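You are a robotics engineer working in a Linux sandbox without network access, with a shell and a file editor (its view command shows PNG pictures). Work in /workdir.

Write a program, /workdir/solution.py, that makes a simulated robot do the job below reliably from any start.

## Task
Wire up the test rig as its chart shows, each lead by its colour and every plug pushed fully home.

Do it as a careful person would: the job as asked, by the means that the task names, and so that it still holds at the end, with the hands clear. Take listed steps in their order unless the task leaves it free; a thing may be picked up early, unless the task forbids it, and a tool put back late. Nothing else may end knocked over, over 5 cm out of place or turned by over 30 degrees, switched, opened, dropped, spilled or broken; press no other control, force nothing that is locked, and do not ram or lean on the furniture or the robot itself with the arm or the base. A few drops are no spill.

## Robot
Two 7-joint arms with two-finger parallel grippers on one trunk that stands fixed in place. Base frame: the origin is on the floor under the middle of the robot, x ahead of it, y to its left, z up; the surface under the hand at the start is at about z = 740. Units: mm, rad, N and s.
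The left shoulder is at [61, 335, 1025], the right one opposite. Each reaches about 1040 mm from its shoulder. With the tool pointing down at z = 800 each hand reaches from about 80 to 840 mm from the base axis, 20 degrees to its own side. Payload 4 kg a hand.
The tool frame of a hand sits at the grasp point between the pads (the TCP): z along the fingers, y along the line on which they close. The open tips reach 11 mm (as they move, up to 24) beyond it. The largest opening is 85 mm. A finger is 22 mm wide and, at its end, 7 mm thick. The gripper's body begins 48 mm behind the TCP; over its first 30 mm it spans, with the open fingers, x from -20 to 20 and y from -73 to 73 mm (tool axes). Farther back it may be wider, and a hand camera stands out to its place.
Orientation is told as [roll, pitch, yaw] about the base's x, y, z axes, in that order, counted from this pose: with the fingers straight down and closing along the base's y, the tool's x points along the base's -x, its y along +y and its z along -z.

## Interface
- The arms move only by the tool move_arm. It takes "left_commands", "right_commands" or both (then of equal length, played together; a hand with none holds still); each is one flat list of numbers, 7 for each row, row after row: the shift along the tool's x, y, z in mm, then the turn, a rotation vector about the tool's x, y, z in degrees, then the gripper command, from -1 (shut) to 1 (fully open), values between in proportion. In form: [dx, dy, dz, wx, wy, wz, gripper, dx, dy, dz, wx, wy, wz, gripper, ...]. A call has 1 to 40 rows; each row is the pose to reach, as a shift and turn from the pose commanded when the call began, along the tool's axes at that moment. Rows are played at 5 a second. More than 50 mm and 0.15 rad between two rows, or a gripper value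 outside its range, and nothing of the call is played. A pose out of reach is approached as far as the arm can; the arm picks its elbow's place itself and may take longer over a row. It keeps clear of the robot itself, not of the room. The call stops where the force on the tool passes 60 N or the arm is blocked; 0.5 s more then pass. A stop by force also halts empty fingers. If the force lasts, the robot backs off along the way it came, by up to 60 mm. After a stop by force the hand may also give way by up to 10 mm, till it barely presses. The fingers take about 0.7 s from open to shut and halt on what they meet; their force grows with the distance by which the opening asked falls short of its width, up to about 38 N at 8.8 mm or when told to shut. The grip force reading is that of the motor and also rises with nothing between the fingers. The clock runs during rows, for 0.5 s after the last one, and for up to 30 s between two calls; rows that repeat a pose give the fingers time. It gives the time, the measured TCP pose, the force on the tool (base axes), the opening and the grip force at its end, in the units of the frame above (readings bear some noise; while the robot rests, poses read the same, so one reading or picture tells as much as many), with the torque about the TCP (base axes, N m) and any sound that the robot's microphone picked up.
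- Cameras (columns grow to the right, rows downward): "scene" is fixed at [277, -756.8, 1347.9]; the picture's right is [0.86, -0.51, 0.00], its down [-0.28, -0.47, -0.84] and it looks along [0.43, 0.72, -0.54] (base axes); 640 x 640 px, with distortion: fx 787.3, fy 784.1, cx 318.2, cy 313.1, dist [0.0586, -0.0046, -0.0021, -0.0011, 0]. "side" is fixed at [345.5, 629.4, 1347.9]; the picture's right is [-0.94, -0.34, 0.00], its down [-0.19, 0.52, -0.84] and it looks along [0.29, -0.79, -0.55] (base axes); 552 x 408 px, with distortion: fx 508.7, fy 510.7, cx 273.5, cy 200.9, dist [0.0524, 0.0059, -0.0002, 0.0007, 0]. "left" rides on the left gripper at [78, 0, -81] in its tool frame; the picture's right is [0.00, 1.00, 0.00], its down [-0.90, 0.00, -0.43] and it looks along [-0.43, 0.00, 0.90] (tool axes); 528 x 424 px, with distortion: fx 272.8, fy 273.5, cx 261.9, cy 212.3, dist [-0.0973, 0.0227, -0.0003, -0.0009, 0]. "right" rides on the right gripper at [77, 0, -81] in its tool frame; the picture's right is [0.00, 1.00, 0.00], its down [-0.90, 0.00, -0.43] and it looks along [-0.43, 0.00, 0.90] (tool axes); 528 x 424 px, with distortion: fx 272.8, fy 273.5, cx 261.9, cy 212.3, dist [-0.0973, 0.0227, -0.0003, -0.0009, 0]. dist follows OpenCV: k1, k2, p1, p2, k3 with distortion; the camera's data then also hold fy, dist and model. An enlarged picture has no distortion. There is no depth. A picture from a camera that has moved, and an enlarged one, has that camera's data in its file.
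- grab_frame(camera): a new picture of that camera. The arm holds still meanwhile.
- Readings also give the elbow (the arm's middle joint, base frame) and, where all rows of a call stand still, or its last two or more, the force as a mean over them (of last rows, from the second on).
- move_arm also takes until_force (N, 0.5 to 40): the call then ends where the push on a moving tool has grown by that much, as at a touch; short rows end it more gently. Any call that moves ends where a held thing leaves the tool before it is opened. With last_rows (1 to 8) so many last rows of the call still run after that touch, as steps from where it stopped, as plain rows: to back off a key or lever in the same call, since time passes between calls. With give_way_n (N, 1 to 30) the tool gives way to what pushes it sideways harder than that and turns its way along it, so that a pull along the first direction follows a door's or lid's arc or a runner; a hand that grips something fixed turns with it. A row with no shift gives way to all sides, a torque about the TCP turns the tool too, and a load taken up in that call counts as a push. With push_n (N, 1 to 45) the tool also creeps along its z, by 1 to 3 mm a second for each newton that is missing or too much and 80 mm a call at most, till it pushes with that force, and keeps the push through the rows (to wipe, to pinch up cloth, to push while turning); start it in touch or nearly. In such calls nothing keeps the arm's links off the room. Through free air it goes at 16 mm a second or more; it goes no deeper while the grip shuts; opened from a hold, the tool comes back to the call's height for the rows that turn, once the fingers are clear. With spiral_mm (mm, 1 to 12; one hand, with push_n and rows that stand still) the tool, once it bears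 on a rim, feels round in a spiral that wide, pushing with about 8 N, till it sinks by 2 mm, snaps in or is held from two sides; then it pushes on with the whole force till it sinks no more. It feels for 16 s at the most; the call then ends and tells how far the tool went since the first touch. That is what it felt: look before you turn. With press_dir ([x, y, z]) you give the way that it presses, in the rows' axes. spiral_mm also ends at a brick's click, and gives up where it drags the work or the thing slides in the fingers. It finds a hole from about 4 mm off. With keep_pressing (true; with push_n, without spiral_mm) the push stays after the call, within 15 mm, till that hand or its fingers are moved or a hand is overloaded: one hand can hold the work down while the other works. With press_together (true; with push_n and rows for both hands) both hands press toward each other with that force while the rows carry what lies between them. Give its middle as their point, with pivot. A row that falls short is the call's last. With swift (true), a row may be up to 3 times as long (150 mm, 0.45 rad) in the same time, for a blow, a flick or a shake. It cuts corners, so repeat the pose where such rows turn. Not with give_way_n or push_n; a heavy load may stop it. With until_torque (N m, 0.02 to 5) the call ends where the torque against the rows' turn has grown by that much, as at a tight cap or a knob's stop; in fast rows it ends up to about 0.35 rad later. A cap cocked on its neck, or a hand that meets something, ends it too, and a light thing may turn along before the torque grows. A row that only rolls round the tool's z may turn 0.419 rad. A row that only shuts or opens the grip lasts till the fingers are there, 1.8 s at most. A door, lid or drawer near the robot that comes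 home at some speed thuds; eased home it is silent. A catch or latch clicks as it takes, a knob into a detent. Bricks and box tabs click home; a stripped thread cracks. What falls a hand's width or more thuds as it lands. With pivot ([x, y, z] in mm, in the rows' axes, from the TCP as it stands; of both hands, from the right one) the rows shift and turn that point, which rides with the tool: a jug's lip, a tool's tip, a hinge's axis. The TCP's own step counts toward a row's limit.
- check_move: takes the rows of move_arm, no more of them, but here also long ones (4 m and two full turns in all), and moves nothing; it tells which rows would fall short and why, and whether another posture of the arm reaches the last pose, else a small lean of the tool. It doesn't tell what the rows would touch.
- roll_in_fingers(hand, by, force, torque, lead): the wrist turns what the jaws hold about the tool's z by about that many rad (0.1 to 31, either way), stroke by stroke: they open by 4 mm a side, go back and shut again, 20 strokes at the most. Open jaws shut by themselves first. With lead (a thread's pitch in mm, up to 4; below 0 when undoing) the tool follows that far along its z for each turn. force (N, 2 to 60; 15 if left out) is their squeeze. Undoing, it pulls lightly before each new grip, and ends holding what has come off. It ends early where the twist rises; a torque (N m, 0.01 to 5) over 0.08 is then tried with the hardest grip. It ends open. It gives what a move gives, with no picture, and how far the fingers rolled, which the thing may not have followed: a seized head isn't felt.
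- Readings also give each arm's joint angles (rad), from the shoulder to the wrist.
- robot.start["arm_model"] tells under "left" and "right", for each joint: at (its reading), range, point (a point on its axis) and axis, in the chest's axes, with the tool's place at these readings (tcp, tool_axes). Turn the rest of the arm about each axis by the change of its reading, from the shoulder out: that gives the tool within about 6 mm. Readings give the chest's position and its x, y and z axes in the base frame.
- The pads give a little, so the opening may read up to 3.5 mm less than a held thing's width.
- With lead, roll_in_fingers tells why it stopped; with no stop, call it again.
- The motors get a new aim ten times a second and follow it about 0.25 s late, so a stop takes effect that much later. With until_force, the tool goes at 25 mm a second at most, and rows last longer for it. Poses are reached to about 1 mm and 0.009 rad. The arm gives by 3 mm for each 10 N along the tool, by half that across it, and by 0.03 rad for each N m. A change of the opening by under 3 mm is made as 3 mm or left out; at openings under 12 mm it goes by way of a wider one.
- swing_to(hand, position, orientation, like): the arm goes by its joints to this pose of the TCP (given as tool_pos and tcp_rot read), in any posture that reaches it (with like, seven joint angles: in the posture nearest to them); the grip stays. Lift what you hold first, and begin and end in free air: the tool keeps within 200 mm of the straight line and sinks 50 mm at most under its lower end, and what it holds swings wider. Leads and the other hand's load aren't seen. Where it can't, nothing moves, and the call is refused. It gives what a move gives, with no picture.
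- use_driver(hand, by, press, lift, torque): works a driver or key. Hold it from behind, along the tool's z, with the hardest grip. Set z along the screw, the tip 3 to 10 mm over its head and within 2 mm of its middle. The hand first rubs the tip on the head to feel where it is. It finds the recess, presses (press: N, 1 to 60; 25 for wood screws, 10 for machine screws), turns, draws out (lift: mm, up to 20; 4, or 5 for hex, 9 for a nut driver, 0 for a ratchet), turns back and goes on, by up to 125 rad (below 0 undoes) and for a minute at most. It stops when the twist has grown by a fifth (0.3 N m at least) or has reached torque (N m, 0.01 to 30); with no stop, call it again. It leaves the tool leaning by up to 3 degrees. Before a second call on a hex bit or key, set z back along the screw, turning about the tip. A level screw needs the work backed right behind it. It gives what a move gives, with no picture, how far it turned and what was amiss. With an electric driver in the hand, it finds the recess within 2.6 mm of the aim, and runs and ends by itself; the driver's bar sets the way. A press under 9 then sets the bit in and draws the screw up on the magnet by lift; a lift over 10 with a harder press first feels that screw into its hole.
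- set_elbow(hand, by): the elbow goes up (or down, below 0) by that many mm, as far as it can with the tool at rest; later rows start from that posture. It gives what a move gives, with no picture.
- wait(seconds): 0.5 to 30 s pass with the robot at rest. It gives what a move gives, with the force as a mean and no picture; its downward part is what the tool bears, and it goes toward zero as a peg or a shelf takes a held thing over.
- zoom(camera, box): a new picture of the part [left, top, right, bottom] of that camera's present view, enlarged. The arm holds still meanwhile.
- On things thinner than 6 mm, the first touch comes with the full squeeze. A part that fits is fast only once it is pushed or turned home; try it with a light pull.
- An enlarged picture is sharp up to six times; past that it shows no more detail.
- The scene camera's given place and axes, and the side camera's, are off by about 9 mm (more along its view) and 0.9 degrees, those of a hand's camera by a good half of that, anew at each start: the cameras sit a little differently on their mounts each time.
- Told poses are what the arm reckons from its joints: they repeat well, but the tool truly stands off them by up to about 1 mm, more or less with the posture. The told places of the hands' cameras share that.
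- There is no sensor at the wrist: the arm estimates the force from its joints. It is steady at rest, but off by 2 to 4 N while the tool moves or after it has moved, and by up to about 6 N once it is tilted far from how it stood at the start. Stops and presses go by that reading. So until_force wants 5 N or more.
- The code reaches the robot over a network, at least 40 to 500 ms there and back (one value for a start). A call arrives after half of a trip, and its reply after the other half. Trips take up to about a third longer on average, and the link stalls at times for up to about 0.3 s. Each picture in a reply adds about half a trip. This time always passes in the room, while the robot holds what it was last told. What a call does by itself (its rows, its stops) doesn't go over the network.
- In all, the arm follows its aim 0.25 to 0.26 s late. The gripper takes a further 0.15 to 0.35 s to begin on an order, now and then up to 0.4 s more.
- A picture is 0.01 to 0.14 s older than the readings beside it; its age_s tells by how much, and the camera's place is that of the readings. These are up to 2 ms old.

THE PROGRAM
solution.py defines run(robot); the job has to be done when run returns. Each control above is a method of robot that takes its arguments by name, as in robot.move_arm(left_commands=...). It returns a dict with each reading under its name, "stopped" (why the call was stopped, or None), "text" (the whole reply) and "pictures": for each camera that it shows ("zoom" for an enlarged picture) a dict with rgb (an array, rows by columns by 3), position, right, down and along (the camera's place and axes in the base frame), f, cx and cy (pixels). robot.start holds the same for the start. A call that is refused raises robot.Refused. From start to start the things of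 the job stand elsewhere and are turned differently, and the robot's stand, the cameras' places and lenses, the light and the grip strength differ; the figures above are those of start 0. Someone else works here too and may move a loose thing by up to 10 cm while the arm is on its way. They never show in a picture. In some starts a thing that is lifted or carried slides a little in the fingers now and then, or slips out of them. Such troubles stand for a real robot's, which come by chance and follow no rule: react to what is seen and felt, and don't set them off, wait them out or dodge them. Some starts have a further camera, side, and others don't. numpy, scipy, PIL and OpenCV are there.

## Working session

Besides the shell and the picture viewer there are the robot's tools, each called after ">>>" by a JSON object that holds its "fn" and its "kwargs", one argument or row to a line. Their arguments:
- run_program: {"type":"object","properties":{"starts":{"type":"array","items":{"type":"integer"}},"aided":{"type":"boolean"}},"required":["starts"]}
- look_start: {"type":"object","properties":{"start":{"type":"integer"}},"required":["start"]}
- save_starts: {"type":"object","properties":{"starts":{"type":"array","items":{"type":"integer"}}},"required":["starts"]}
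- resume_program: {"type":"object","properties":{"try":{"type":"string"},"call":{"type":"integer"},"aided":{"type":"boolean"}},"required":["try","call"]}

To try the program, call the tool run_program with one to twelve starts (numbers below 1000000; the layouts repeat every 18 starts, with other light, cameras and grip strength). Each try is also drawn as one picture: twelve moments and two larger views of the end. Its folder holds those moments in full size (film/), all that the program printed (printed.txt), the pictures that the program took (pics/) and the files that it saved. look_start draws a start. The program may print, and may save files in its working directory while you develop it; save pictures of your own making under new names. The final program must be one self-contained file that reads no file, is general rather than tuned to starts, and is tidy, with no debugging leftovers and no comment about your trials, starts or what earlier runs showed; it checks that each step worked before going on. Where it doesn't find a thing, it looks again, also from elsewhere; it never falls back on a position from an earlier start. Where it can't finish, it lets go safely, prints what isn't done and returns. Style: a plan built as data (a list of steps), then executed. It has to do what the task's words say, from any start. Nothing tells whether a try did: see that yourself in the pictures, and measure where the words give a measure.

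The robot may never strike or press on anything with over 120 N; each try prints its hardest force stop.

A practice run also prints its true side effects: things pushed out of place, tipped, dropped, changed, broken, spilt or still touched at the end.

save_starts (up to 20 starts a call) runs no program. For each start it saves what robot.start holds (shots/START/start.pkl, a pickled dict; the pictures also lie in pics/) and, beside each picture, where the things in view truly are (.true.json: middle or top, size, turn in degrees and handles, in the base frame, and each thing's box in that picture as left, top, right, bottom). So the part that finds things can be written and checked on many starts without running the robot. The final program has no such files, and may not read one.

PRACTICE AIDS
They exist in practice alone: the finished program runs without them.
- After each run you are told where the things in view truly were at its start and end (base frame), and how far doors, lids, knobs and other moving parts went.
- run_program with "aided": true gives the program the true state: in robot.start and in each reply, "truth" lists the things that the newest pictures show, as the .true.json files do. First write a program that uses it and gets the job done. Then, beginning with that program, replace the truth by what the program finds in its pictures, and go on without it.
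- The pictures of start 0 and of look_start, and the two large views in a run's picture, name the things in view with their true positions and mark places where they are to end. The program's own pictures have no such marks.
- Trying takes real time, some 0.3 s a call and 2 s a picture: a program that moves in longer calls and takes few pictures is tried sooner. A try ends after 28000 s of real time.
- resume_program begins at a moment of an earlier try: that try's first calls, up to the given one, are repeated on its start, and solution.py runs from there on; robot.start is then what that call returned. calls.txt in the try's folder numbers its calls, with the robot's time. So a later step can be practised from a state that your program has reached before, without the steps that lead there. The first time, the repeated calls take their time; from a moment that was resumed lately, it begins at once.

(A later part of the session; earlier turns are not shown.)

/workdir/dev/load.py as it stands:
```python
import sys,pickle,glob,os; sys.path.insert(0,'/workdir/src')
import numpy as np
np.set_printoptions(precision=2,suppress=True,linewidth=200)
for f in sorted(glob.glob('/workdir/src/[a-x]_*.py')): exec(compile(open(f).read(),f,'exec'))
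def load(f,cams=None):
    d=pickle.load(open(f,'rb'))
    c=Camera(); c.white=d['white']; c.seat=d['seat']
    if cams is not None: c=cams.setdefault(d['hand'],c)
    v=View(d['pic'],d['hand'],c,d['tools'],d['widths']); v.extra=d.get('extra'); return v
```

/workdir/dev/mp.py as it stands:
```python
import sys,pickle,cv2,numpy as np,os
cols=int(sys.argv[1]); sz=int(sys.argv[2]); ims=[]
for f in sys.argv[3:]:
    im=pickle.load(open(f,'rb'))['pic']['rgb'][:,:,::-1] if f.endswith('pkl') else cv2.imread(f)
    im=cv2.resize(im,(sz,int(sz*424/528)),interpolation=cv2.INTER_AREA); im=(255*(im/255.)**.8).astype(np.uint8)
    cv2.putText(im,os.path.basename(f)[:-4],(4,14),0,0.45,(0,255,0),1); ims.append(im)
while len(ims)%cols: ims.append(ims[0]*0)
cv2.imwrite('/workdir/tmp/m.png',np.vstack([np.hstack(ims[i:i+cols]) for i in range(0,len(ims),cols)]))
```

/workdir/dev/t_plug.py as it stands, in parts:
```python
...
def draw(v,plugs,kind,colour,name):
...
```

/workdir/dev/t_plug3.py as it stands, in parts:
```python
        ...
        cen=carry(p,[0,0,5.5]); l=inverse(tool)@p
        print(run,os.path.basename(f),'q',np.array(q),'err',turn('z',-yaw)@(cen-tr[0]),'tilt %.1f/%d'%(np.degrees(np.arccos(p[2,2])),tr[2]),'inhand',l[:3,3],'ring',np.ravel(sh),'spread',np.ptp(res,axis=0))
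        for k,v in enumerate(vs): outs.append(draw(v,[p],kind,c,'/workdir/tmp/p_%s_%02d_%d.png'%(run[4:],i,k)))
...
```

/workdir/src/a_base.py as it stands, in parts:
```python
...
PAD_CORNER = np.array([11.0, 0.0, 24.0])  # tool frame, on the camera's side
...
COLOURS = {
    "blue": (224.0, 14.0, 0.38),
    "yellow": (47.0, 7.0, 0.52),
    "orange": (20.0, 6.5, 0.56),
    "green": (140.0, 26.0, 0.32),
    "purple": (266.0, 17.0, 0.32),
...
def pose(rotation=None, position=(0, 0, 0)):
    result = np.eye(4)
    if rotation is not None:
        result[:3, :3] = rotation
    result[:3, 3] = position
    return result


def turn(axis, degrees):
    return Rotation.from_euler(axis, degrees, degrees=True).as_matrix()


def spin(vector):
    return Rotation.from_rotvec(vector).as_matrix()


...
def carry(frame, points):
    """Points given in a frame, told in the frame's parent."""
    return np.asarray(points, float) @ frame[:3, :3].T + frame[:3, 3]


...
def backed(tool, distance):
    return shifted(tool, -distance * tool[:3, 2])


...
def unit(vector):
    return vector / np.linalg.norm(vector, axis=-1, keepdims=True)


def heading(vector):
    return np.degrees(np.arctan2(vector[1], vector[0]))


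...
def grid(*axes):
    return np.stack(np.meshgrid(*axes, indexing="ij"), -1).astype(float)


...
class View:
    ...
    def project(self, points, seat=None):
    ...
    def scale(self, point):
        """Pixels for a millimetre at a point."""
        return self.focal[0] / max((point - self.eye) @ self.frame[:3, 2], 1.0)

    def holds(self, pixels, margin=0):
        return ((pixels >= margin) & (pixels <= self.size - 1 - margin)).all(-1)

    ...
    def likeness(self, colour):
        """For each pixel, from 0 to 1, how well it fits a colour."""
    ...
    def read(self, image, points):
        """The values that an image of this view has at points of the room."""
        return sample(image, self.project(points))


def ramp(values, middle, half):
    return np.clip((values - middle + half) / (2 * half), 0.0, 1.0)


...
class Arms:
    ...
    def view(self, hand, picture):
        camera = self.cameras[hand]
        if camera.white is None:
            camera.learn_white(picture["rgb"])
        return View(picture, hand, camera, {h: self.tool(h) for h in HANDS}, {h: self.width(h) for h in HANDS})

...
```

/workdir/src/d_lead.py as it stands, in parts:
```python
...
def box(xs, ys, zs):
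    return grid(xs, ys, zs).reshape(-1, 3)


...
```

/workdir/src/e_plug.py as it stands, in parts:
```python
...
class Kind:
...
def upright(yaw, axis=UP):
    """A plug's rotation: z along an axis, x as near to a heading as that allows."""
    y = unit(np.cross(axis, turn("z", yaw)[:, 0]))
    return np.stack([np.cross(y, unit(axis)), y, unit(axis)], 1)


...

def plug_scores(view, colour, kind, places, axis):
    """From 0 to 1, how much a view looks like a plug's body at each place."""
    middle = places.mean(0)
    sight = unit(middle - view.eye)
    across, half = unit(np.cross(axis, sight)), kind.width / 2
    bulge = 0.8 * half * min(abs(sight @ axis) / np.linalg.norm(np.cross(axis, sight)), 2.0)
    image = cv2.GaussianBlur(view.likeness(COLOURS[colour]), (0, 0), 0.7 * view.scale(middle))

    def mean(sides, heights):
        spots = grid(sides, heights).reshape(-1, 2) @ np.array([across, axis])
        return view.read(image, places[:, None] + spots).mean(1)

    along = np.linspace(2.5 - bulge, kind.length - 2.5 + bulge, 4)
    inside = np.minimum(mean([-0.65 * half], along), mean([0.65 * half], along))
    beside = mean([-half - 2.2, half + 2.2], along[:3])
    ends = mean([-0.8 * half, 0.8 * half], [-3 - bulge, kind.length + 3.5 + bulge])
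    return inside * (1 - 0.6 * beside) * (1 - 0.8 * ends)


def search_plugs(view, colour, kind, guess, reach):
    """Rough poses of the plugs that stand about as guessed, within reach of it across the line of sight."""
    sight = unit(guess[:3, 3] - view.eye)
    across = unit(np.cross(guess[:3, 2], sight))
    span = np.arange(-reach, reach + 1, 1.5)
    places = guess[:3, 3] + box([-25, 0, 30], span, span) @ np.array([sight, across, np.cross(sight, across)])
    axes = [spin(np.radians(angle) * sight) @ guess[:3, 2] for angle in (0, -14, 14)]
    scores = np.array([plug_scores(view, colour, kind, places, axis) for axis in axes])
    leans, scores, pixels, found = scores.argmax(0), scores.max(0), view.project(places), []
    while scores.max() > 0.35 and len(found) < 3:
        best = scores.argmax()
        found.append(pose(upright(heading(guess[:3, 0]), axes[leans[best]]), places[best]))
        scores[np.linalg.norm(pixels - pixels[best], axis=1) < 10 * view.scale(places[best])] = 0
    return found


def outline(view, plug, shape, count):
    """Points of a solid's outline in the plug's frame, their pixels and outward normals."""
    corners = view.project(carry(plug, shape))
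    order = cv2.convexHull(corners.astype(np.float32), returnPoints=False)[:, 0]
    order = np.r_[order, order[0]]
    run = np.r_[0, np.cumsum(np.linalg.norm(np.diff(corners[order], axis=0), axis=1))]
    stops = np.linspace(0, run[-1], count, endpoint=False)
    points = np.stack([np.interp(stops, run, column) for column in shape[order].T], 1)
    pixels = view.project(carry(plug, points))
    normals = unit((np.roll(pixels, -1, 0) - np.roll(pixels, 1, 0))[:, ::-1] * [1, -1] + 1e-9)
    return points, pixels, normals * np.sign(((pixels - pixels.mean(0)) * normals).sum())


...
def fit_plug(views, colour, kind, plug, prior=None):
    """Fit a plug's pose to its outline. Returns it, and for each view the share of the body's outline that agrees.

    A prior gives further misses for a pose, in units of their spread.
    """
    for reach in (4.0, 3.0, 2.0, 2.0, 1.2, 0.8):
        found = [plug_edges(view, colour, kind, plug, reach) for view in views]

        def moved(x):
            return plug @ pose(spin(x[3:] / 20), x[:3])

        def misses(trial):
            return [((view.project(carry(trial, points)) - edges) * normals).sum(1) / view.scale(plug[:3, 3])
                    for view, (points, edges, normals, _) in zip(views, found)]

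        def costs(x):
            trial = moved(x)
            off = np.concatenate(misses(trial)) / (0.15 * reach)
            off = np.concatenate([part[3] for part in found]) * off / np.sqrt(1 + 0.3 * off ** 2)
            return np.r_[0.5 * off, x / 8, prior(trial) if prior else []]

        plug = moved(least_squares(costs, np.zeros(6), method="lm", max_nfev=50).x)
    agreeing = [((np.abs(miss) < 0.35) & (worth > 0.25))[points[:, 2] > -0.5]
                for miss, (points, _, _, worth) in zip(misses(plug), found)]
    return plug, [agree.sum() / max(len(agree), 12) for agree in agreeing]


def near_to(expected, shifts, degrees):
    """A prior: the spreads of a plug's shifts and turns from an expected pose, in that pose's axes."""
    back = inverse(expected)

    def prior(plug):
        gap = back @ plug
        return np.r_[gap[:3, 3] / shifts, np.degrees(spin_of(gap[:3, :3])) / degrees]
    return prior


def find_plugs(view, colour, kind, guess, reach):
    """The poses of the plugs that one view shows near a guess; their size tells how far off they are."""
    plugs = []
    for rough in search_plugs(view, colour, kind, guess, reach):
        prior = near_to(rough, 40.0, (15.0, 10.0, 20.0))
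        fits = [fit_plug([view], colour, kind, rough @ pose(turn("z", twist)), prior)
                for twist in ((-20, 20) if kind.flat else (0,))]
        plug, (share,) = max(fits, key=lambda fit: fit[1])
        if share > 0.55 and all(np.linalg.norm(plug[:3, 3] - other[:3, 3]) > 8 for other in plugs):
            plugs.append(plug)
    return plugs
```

View /workdir/tmp/m1.png

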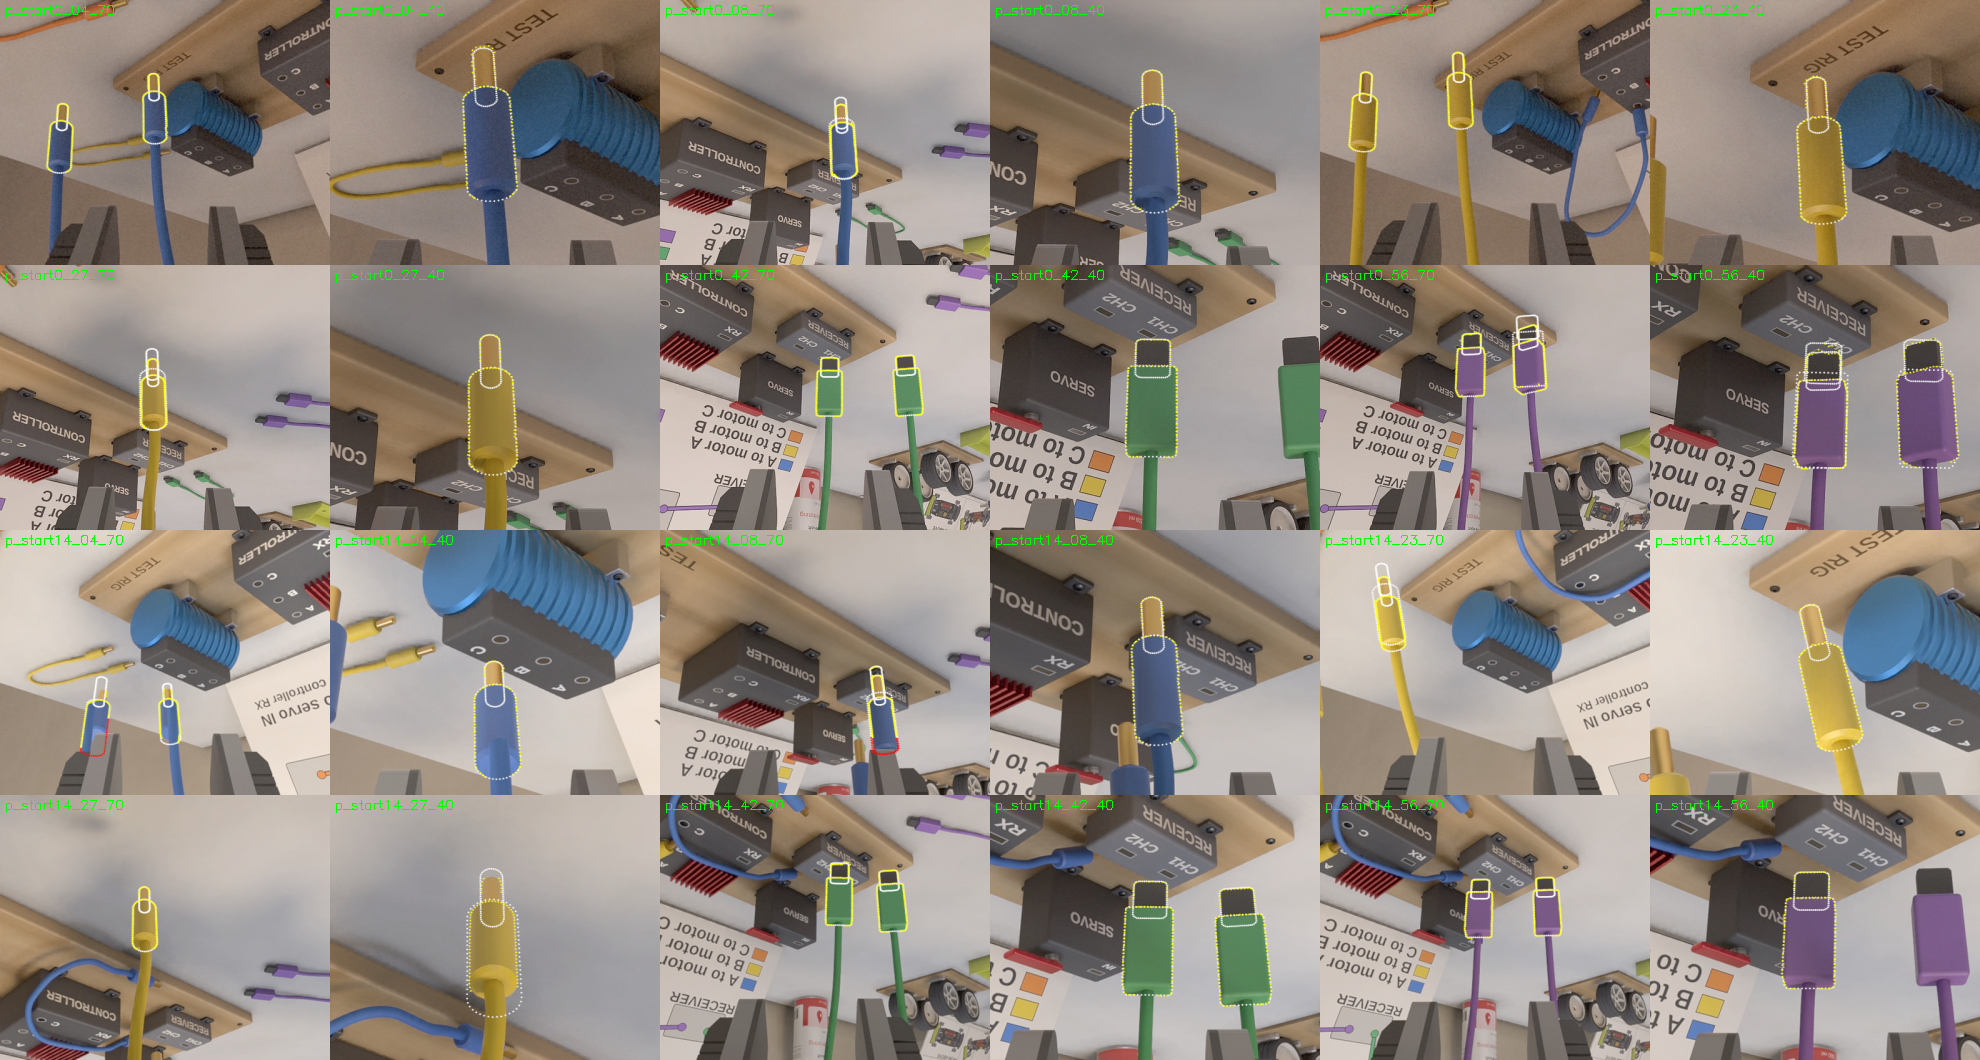

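```bash
cd /workdir; python3 - <<'E'
s=open('src/e_plug.py').read()
s=s.replace('''            off = np.concatenate(misses(trial)) / (0.15 * reach)
            off = np.concatenate([part[3] for part in found]) * off / np.sqrt(1 + 0.3 * off ** 2)
            return np.r_[0.5 * off, x / 8, prior(trial) if prior else []]
''','''            off = np.concatenate(misses(trial))
            off = np.concatenate([part[3] for part in found]) * off / (1 + (off / (0.2 * reach)) ** 2) ** 0.3
            return np.r_[off / 0.25, x / 12, prior(trial) if prior else []]
''')
s=s.replace('for reach in (4.0, 3.0, 2.0, 2.0, 1.2, 0.8):','for reach in (4.0, 4.0, 3.0, 2.0, 1.2, 0.8):')
a=s.index('    plugs = []\n    for rough in search_plugs')
s=s[:a]+'''    fits = []
    for rough in search_plugs(view, colour, kind, guess, reach):
        prior = near_to(rough, 40.0, (15.0, 10.0, 20.0))
        for twist in (-20, 20) if kind.flat else (0,):
            fits.append(fit_plug([view], colour, kind, rough @ pose(turn("z", twist)), prior))
    plugs = []
    for plug, (share,) in sorted(fits, key=lambda fit: -fit[1][0]):
        sight = unit(plug[:3, 3] - view.eye)
        if share > 0.65 and all(np.linalg.norm(np.cross(sight, other[:3, 3] - view.eye)) > 7 for other in plugs):
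            plugs.append(plug)
    return plugs


'''
s=s.replace("box([-25, 0, 30], span, span)","box([-25, 0, 25, 50], span, span)")
open('src/e_plug.py','w').write(s)
E
cd dev; python3 t_plug.py; cp ../tmp/m.png ../tmp/m1.png; python3 t_plug3.py
```

```text
010_start0 004_blue_hang_left.pkl 0.68
      err [ 4.76 -1.   -1.29] tilt 10/10 yaw 0/0
      err [ 3.53  0.14 -1.11] tilt 5/6 yaw 5/1
010_start0 005_blue_near_left.pkl 0.44
      err [ 0.84 -0.06  0.63] tilt 6/5 yaw -0/0
      err [-97.4   12.77  63.11] tilt 59/5 yaw 14/0
010_start0 007_blue_hang2_right.pkl 0.49
      err [ 1.1  -0.42 -0.07] tilt 12/13 yaw 13/89
010_start0 009_blue_near2_right.pkl 0.43
      err [ 0.31 -0.27  0.17] tilt 12/13 yaw -4/89
010_start0 023_yellow_hang_left.pkl 0.35
      err [ 3.83 -2.21 -1.29] tilt 5/5 yaw 6/-1
      err [ 2.66 -0.2  -1.05] tilt 5/5 yaw 1/-1
010_start0 024_yellow_near_left.pkl 0.36
      err [2.01 0.39 0.45] tilt 4/5 yaw -2/-1
010_start0 026_yellow_hang2_right.pkl 0.45
      err [-6.18 -0.6   3.23] tilt 15/14 yaw 2/87
010_start0 028_yellow_near2_right.pkl 0.36
      err [ 0.93 -0.97 -0.13] tilt 14/14 yaw 37/87
010_start0 042_green_hang_right.pkl 0.51
      err [-0.35 -0.52  0.35] tilt 5/3 yaw 10/9
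      err [ 0.27 -0.27 -0.28] tilt 5/3 yaw 0/1
010_start0 043_green_near_right.pkl 0.55
      err [ 0.26 -0.22 -0.28] tilt 4/1 yaw 1/0
010_start0 056_purple_hang_right.pkl 0.60
      err [-2.84 -0.94  1.11] tilt 0/3 yaw 7/8
      err [-0.37 -0.64  0.07] tilt 1/3 yaw 28/32
010_start0 057_purple_near_right.pkl 0.52
      err [-0.12 -0.94 -0.18] tilt 3/1 yaw 29/34
      err [-0.14 -0.88 -0.2 ] tilt 2/1 yaw 7/8
010_start14 004_blue_hang_left.pkl 0.51
      err [29.13 -0.65  9.33] tilt 28/18 yaw 5/0
      err [-12.49   3.96  26.68] tilt 18/18 yaw -10/0
      err [-93.24  -6.08  25.47] tilt 41/18 yaw -11/0
010_start14 005_blue_near_left.pkl 0.36
      err [9.51 0.58 3.24] tilt 26/23 yaw -3/0
010_start14 007_blue_hang2_right.pkl 0.47
      err [ 4.31  0.51 -1.18] tilt 11/7 yaw -14/82
010_start14 009_blue_near2_right.pkl 0.51
      err [ 1.1  -0.45  0.07] tilt 7/7 yaw 19/82
010_start14 023_yellow_hang_left.pkl 0.44
      err [ 3.99 -1.74 -1.42] tilt 12/12 yaw -2/8
010_start14 024_yellow_near_left.pkl 0.42
      err [2.41 0.38 0.5 ] tilt 12/12 yaw 2/9
010_start14 026_yellow_hang2_right.pkl 0.44
      err [ 3.42 -1.2  -2.3 ] tilt 13/14 yaw 5/-81
      err [ 34.28 -12.46 -49.08] tilt 6/4 yaw 2/-76
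010_start14 028_yellow_near2_right.pkl 0.16
010_start14 042_green_hang_right.pkl 0.63
      err [ 0.49 -1.01 -1.18] tilt 2/2 yaw 2/1
      err [-0.02  0.37 -0.27] tilt 2/1 yaw 7/4
010_start14 043_green_near_right.pkl 0.52
      err [-1.06 -1.    0.12] tilt 5/2 yaw 1/1
      err [-3.76 -1.38  1.81] tilt 22/2 yaw -52/4
010_start14 056_purple_hang_right.pkl 0.64
      err [ 1.58 -0.19 -0.09] tilt 5/2 yaw 5/2
      err [-1.28 -0.7   1.1 ] tilt 6/2 yaw 2/4
010_start14 057_purple_near_right.pkl 0.61
      err [-1.74 -1.25  1.02] tilt 5/1 yaw 2/4
010_start0 010_blue_showleft_left.pkl q [0.96 0.92] err [1.01 0.48 0.53] tilt 2.5/3 inhand [21.12 -0.55 26.09] ring [] spread [0. 0. 0.]
010_start0 016_blue_hoverleft_left.pkl q [1. 1.] err [ 0.57 -0.73  0.69] tilt 3.3/4 inhand [21.34 -1.37 25.75] ring [ 0.57 -0.05 -0.34 -0.38] spread [0. 0. 0.]
010_start0 029_yellow_showleft_left.pkl q [0.81 0.96] err [ 0.75 -0.02  0.26] tilt 1.2/2 inhand [10.05 -0.   34.11] ring [] spread [0.01 0.02 0.01]
010_start0 035_yellow_hoverleft_left.pkl q [0.51 1.  ] err [ 0.46 -0.34  0.8 ] tilt 0.6/2 inhand [ 9.64 -0.67 33.37] ring [ 0.48  0.14 -0.36 -0.36] spread [0.01 0.01 0.01]
010_start14 011_blue_showright_left.pkl q [0.95 0.76] err [-0.69 -0.83  0.94] tilt 7.7/7 inhand [12.36 -0.9  32.07] ring [] spread [0.01 0.01 0.  ]
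010_start14 014_blue_hoverright_left.pkl q [0.45 0.57] err [-0.66 -1.41  0.7 ] tilt 5.5/7 inhand [12.74 -1.42 31.84] ring [0.42 0.4 ] spread [0.01 0.01 0.03]
010_start14 029_yellow_showleft_left.pkl q [0.75 0.98] err [ 0.78 -0.55  1.45] tilt 1.8/2 inhand [ 9.44 -0.07 34.14] ring [] spread [0.   0.01 0.  ]
010_start14 035_yellow_hoverleft_left.pkl q [0.68 0.17] err [-1.92  0.57  3.29] tilt 3.9/22 inhand [12.09  0.24 27.01] ring [-0.13 -0.19] spread [4.76 2.1  0.83]
```

```bash
cd /workdir/dev; cat > t_p4.py <<'E'
from t_plug import *
outs=[]
for g,back in (('010_start14/028_yellow_near2_right',40),('010_start0/026_yellow_hang2_right',70),('010_start14/043_green_near_right',40)):
    v=load('/workdir/runs/'+g+'.pkl'); hand=v.hand; c=v.extra['colour']; kind=FLAT if c in('green','purple') else ROUND
    tool=v.tools[hand]; corner=carry(backed(tool,-back),PAD_CORNER); yaw=heading(-tool[:3,0])
    guess=pose(upright(yaw),corner+[5,-7,-3])
    cv2.imwrite('/workdir/tmp/l_%d.png'%len(outs),255*v.likeness(COLOURS[c])); outs.append('/workdir/tmp/l_%d.png'%len(outs))
    rs=search_plugs(v,c,kind,guess,55 if back==70 else 25)
    outs.append(draw(v,rs,kind,c,'/workdir/tmp/r_%d.png'%len(outs))); ps=[]
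    for r in rs:
        p,q=fit_plug([v],c,kind,r,near_to(r,40.,(15,10,20))); ps.append(p)
        cen=carry(p,[0,0,5.5]); tr=min(v.extra['truth'],key=lambda t:np.linalg.norm(t[0]-cen))
        print(g,turn('z',-yaw)@(carry(r,[0,0,5.5])-tr[0]),turn('z',-yaw)@(cen-tr[0]),q)
    outs.append(draw(v,ps,kind,c,'/workdir/tmp/f_%d.png'%len(outs)))
os.system('python3 /workdir/dev/mp.py 3 528 '+' '.join(outs))
E
python3 t_p4.py
```

```text
010_start14/028_yellow_near2_right [-32.53  -1.7   27.93] [-31.    -0.86  25.31] [np.float64(0.425)]
010_start0/026_yellow_hang2_right [15.76 -0.55 -9.2 ] [ 2.38 -0.85 -1.26] [np.float64(0.9746835443037974)]
010_start0/026_yellow_hang2_right [-31.3    0.61   9.29] [-6.18 -0.6   3.23] [np.float64(0.9875)]
010_start0/026_yellow_hang2_right [-23.07   0.14  23.59] [-16.24  -0.17   9.68] [np.float64(0.8354430379746836)]
010_start14/043_green_near_right [15.55 -1.21 -8.37] [-0.76 -0.99 -0.02] [np.float64(1.0)]
010_start14/043_green_near_right [-28.43  -7.23   8.6 ] [-0.94 -1.2   0.96] [np.float64(1.0)]
010_start14/043_green_near_right [-32.28   1.26   7.94] [-3.53 -1.25  0.88] [np.float64(1.0)][ WARN:0@0.227] global loadsave.cpp:1063 imwrite_ Unsupported depth image for selected encoder is fallbacked to CV_8U.
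```

View /workdir/tmp/m.png

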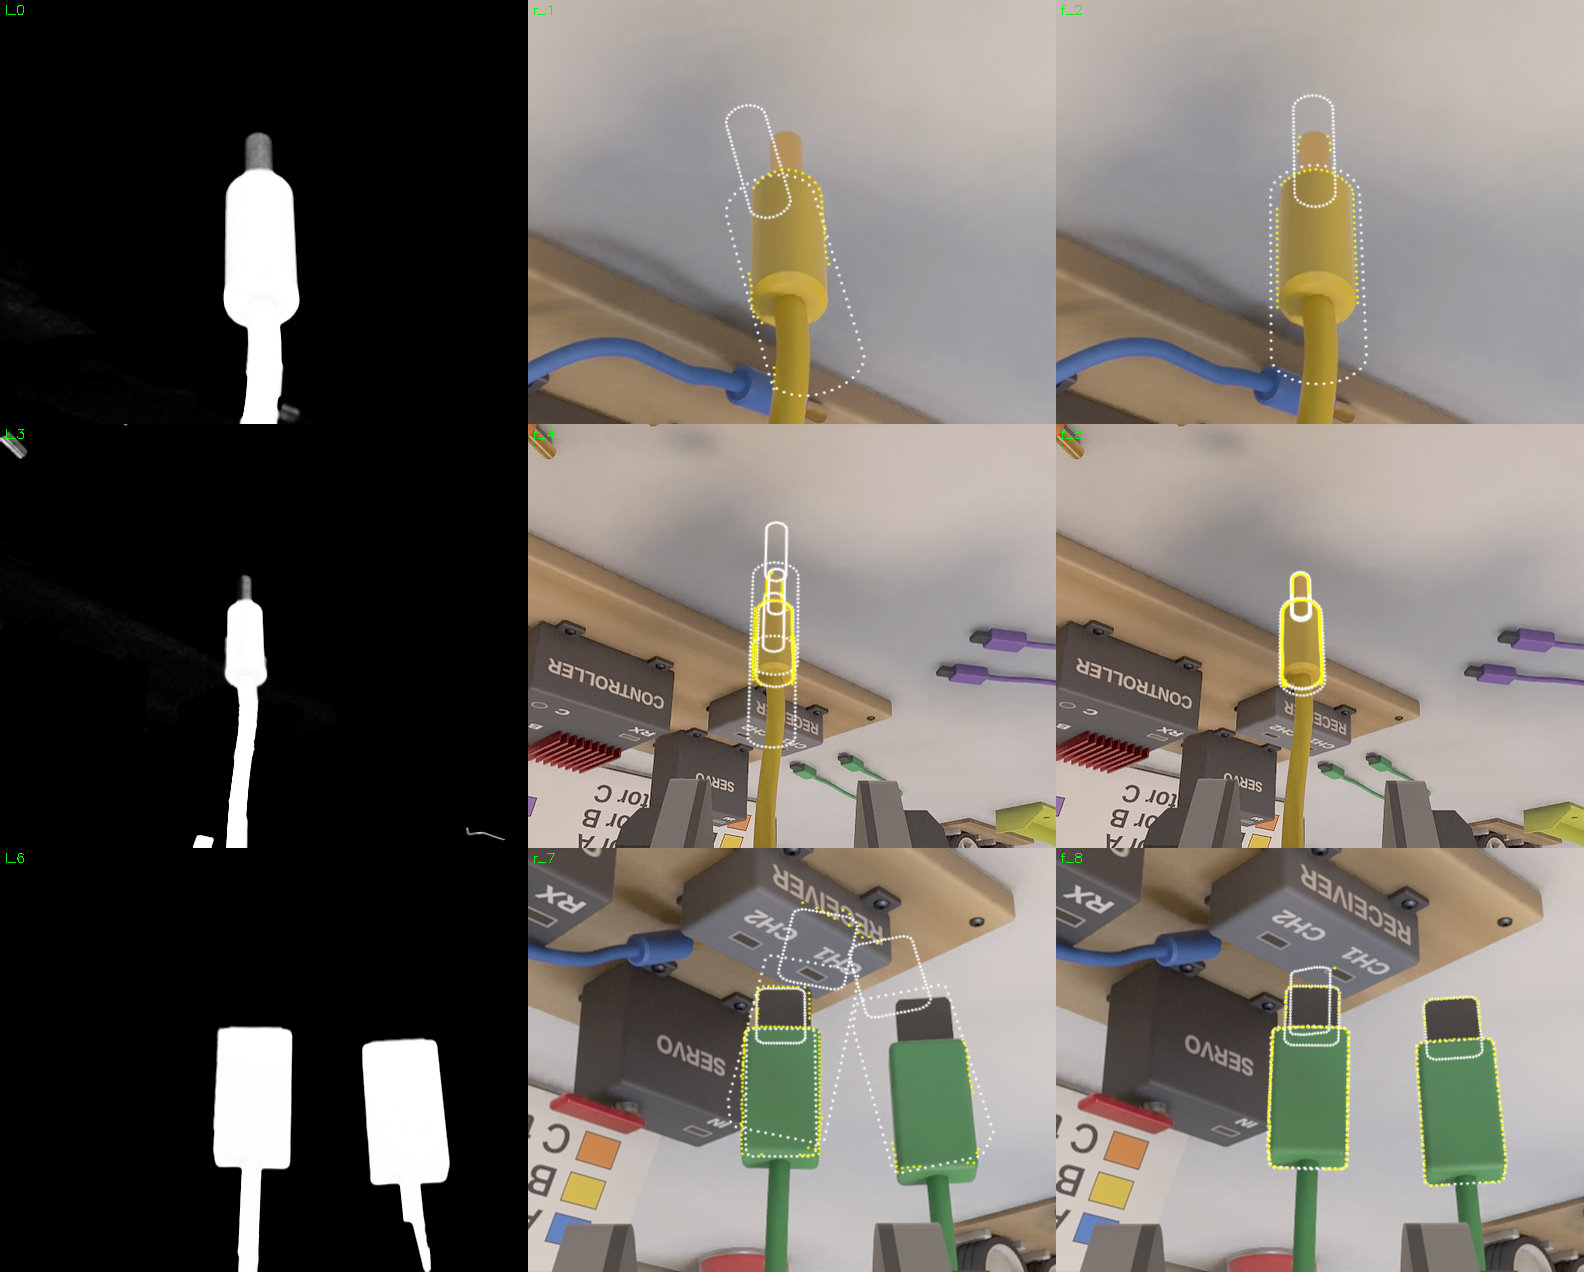

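```bash
cd /workdir; python3 - <<'E'
s=open('src/e_plug.py').read()
a=s.index('def plug_scores'); b=s.index('def outline')
s=s[:a]+'''def plug_scores(view, colour, kind, places, axis):
    """From 0 to 1, how much a view looks like a plug's body at each place."""
    middle = places.mean(0)
    sight = unit(middle - view.eye)
    across, half = unit(np.cross(axis, sight)), kind.width / 2
    bulge = 0.7 * half * min(abs(sight @ axis) / np.linalg.norm(np.cross(axis, sight)), 2.0)
    image = cv2.GaussianBlur(view.likeness(COLOURS[colour]), (0, 0), 0.9 * view.scale(middle))

    def mean(sides, heights):
        spots = grid(sides, heights).reshape(-1, 2) @ np.array([across, axis])
        return view.read(image, places[:, None] + spots).mean(1)

    along = np.linspace(2.0 - bulge, kind.length - 2.0 + bulge, 4)
    inside = mean([-0.7 * half], along) * mean([0.7 * half], along)
    beside = mean([-half - 1.8, half + 1.8], along)
    ends = mean([-0.75 * half, 0.75 * half], [-2 - bulge, kind.length + 2.5 + bulge])
    return inside * (1 - 0.6 * beside) * (1 - 0.8 * ends)


def search_plugs(view, colour, kind, guess, reach):
    """Rough poses of the plugs that stand about as guessed, within reach of it across the line of sight."""
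    sight = unit(guess[:3, 3] - view.eye)
    across = unit(np.cross(guess[:3, 2], sight))
    span = np.arange(-reach, reach + 1, 1.5)
    ahead = guess[:3, 3] - view.eye + grid(span, span).reshape(-1, 2) @ np.array([across, np.cross(sight, across)])
    ahead = ahead[view.holds(view.project(view.eye + ahead))]
    trials = [(view.eye + ahead * factor, spin(np.radians(angle) * sight) @ guess[:3, 2])
              for factor in (0.82, 1.0, 1.2) for angle in (0, -14, 14)]
    scores = np.array([plug_scores(view, colour, kind, places, axis) for places, axis in trials])
    found = []
    while scores.max() > 0.3 and len(found) < 3:
        trial, best = np.unravel_index(scores.argmax(), scores.shape)
        places, axis = trials[trial]
        found.append(pose(upright(heading(guess[:3, 0]), axis), places[best]))
        gaps = ahead - ahead[best]
        scores[:, (np.abs(gaps @ across) < 9) & (np.linalg.norm(gaps, axis=1) < 20)] = 0
    return found


'''+s[b:]
s=s.replace('''    """Fit a plug's pose to its outline. Returns it, and for each view the share of the body's outline that agrees.
''','''    """Fit a plug's pose to its outline. Returns it, and for each view how well each point in sight agrees.
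''')
a=s.index('    agreeing = ['); b=s.index('def near_to')
s=s[:a]+'''    return plug, [ramp(part[3], 0.2, 0.1) * np.exp(-(miss / 0.3) ** 2) for miss, part in zip(misses(plug), found)]


'''+s[b:]
s=s.replace('''    for plug, (share,) in sorted(fits, key=lambda fit: -fit[1][0]):
        sight = unit(plug[:3, 3] - view.eye)
        if share > 0.65 and all(''','''    for plug, (agree,) in sorted(fits, key=lambda fit: -fit[1][0].sum()):
        sight = unit(plug[:3, 3] - view.eye)
        if agree.sum() > 55 and all(''')
open('src/e_plug.py','w').write(s)
E
cd dev; sed -i "s/'q',np.array(q)/'q',[(round(a.sum()),len(a)) for a in q]/" t_plug3.py; sed -i 's/55 if back==70 else 25/60 if back==70 else 35/' t_plug.py;  python3 t_plug.py; cp ../tmp/m.png ../tmp/m1.png; python3 t_plug3.py
```

```text
010_start0 004_blue_hang_left.pkl 0.57
      err [ 7.04 -1.77 -2.69] tilt 9/10 yaw 0/0
      err [ 3.45  0.15 -1.07] tilt 5/6 yaw 4/1
010_start0 005_blue_near_left.pkl 0.47
      err [ 0.92 -0.06  0.57] tilt 6/5 yaw -5/0
010_start0 007_blue_hang2_right.pkl 0.31
      err [ 3.94 -0.32 -1.66] tilt 11/13 yaw -2/89
010_start0 009_blue_near2_right.pkl 0.25
      err [ 0.16 -0.26  0.25] tilt 12/13 yaw -8/89
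010_start0 023_yellow_hang_left.pkl 0.29
      err [ 3.56 -2.12 -1.15] tilt 5/5 yaw 0/-1
      err [ 2.25 -0.17 -0.77] tilt 5/5 yaw -4/-1
010_start0 024_yellow_near_left.pkl 0.19
      err [2.16 0.4  0.39] tilt 4/5 yaw 4/-1
010_start0 026_yellow_hang2_right.pkl 0.20
      err [ 2.11 -0.84 -1.12] tilt 13/14 yaw 6/87
010_start0 028_yellow_near2_right.pkl 0.25
      err [ 1.5  -0.98 -0.44] tilt 14/14 yaw 3/87
010_start0 042_green_hang_right.pkl 0.32
      err [-0.38 -0.53  0.36] tilt 5/3 yaw 10/9
      err [ 0.28 -0.27 -0.29] tilt 5/3 yaw 0/1
010_start0 043_green_near_right.pkl 0.18
      err [ 0.23 -0.22 -0.26] tilt 4/1 yaw 1/0
010_start0 056_purple_hang_right.pkl 0.43
      err [-2.79 -0.94  1.08] tilt 0/3 yaw 7/8
      err [-0.35 -0.63  0.06] tilt 1/3 yaw 28/32
010_start0 057_purple_near_right.pkl 0.39
      err [-0.09 -0.88 -0.22] tilt 2/1 yaw 7/8
      err [-0.09 -0.94 -0.2 ] tilt 3/1 yaw 29/34
010_start14 004_blue_hang_left.pkl 0.58
      err [ 9.32 -1.16 17.82] tilt 13/18 yaw 1/0
010_start14 005_blue_near_left.pkl 0.62
      err [9.59 0.58 3.2 ] tilt 26/23 yaw 3/0
010_start14 007_blue_hang2_right.pkl 0.26
      err [ 3.43  0.42 -0.89] tilt 5/7 yaw 3/82
010_start14 009_blue_near2_right.pkl 0.27
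      err [ 1.05 -0.43  0.11] tilt 7/7 yaw 1/82
010_start14 023_yellow_hang_left.pkl 0.23
      err [ 3.93 -1.71 -1.37] tilt 12/12 yaw -2/8
010_start14 024_yellow_near_left.pkl 0.19
      err [2.39 0.38 0.51] tilt 12/12 yaw 2/9
010_start14 026_yellow_hang2_right.pkl 0.16
      err [ 3.29 -1.2  -2.2 ] tilt 13/14 yaw -14/-81
010_start14 028_yellow_near2_right.pkl 0.14
      err [ 1.37 -1.06 -0.6 ] tilt 14/14 yaw 14/-81
010_start14 042_green_hang_right.pkl 0.38
      err [-0.65  0.25  0.07] tilt 3/1 yaw 7/4
      err [ 0.5  -1.01 -1.19] tilt 2/2 yaw 2/1
010_start14 043_green_near_right.pkl 0.30
      err [-0.9  -1.19  0.94] tilt 5/2 yaw 7/4
      err [-1.04 -1.    0.11] tilt 5/2 yaw 1/1
010_start14 056_purple_hang_right.pkl 0.35
      err [ 1.51 -0.2  -0.06] tilt 5/2 yaw 5/2
      err [-1.2  -0.71  1.05] tilt 6/2 yaw 2/4
010_start14 057_purple_near_right.pkl 0.27
      err [-1.75 -1.24  1.03] tilt 5/1 yaw 2/4
      err [-1.06 -0.36  0.99] tilt 5/1 yaw 5/2
010_start0 010_blue_showleft_left.pkl q [(58, 79), (54, 68)] err [1.01 0.48 0.53] tilt 2.5/3 inhand [21.12 -0.55 26.09] ring [] spread [0. 0. 0.]
010_start0 016_blue_hoverleft_left.pkl q [(74, 79), (68, 71)] err [ 0.57 -0.73  0.69] tilt 3.3/4 inhand [21.34 -1.37 25.75] ring [ 0.57 -0.05 -0.34 -0.38] spread [0. 0. 0.]
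010_start0 029_yellow_showleft_left.pkl q [(35, 53), (59, 75)] err [ 0.75 -0.02  0.26] tilt 1.2/2 inhand [10.05 -0.   34.11] ring [] spread [0.01 0.02 0.01]
010_start0 035_yellow_hoverleft_left.pkl q [(43, 71), (35, 38)] err [ 0.46 -0.34  0.8 ] tilt 0.6/2 inhand [ 9.64 -0.67 33.37] ring [ 0.48  0.14 -0.36 -0.36] spread [0.01 0.01 0.01]
010_start14 011_blue_showright_left.pkl q [(56, 66), (46, 78)] err [-0.69 -0.83  0.94] tilt 7.7/7 inhand [12.36 -0.9  32.07] ring [] spread [0.01 0.01 0.  ]
010_start14 014_blue_hoverright_left.pkl q [(22, 47), (47, 79)] err [-0.66 -1.41  0.7 ] tilt 5.5/7 inhand [12.74 -1.42 31.84] ring [0.42 0.4 ] spread [0.01 0.01 0.03]
010_start14 029_yellow_showleft_left.pkl q [(32, 50), (59, 76)] err [ 0.78 -0.55  1.45] tilt 1.8/2 inhand [ 9.44 -0.07 34.14] ring [] spread [0.   0.01 0.  ]
010_start14 035_yellow_hoverleft_left.pkl q [(33, 47), (4, 22)] err [-1.92  0.57  3.29] tilt 3.9/22 inhand [12.09  0.24 27.01] ring [-0.13 -0.19] spread [4.76 2.1  0.83]
```

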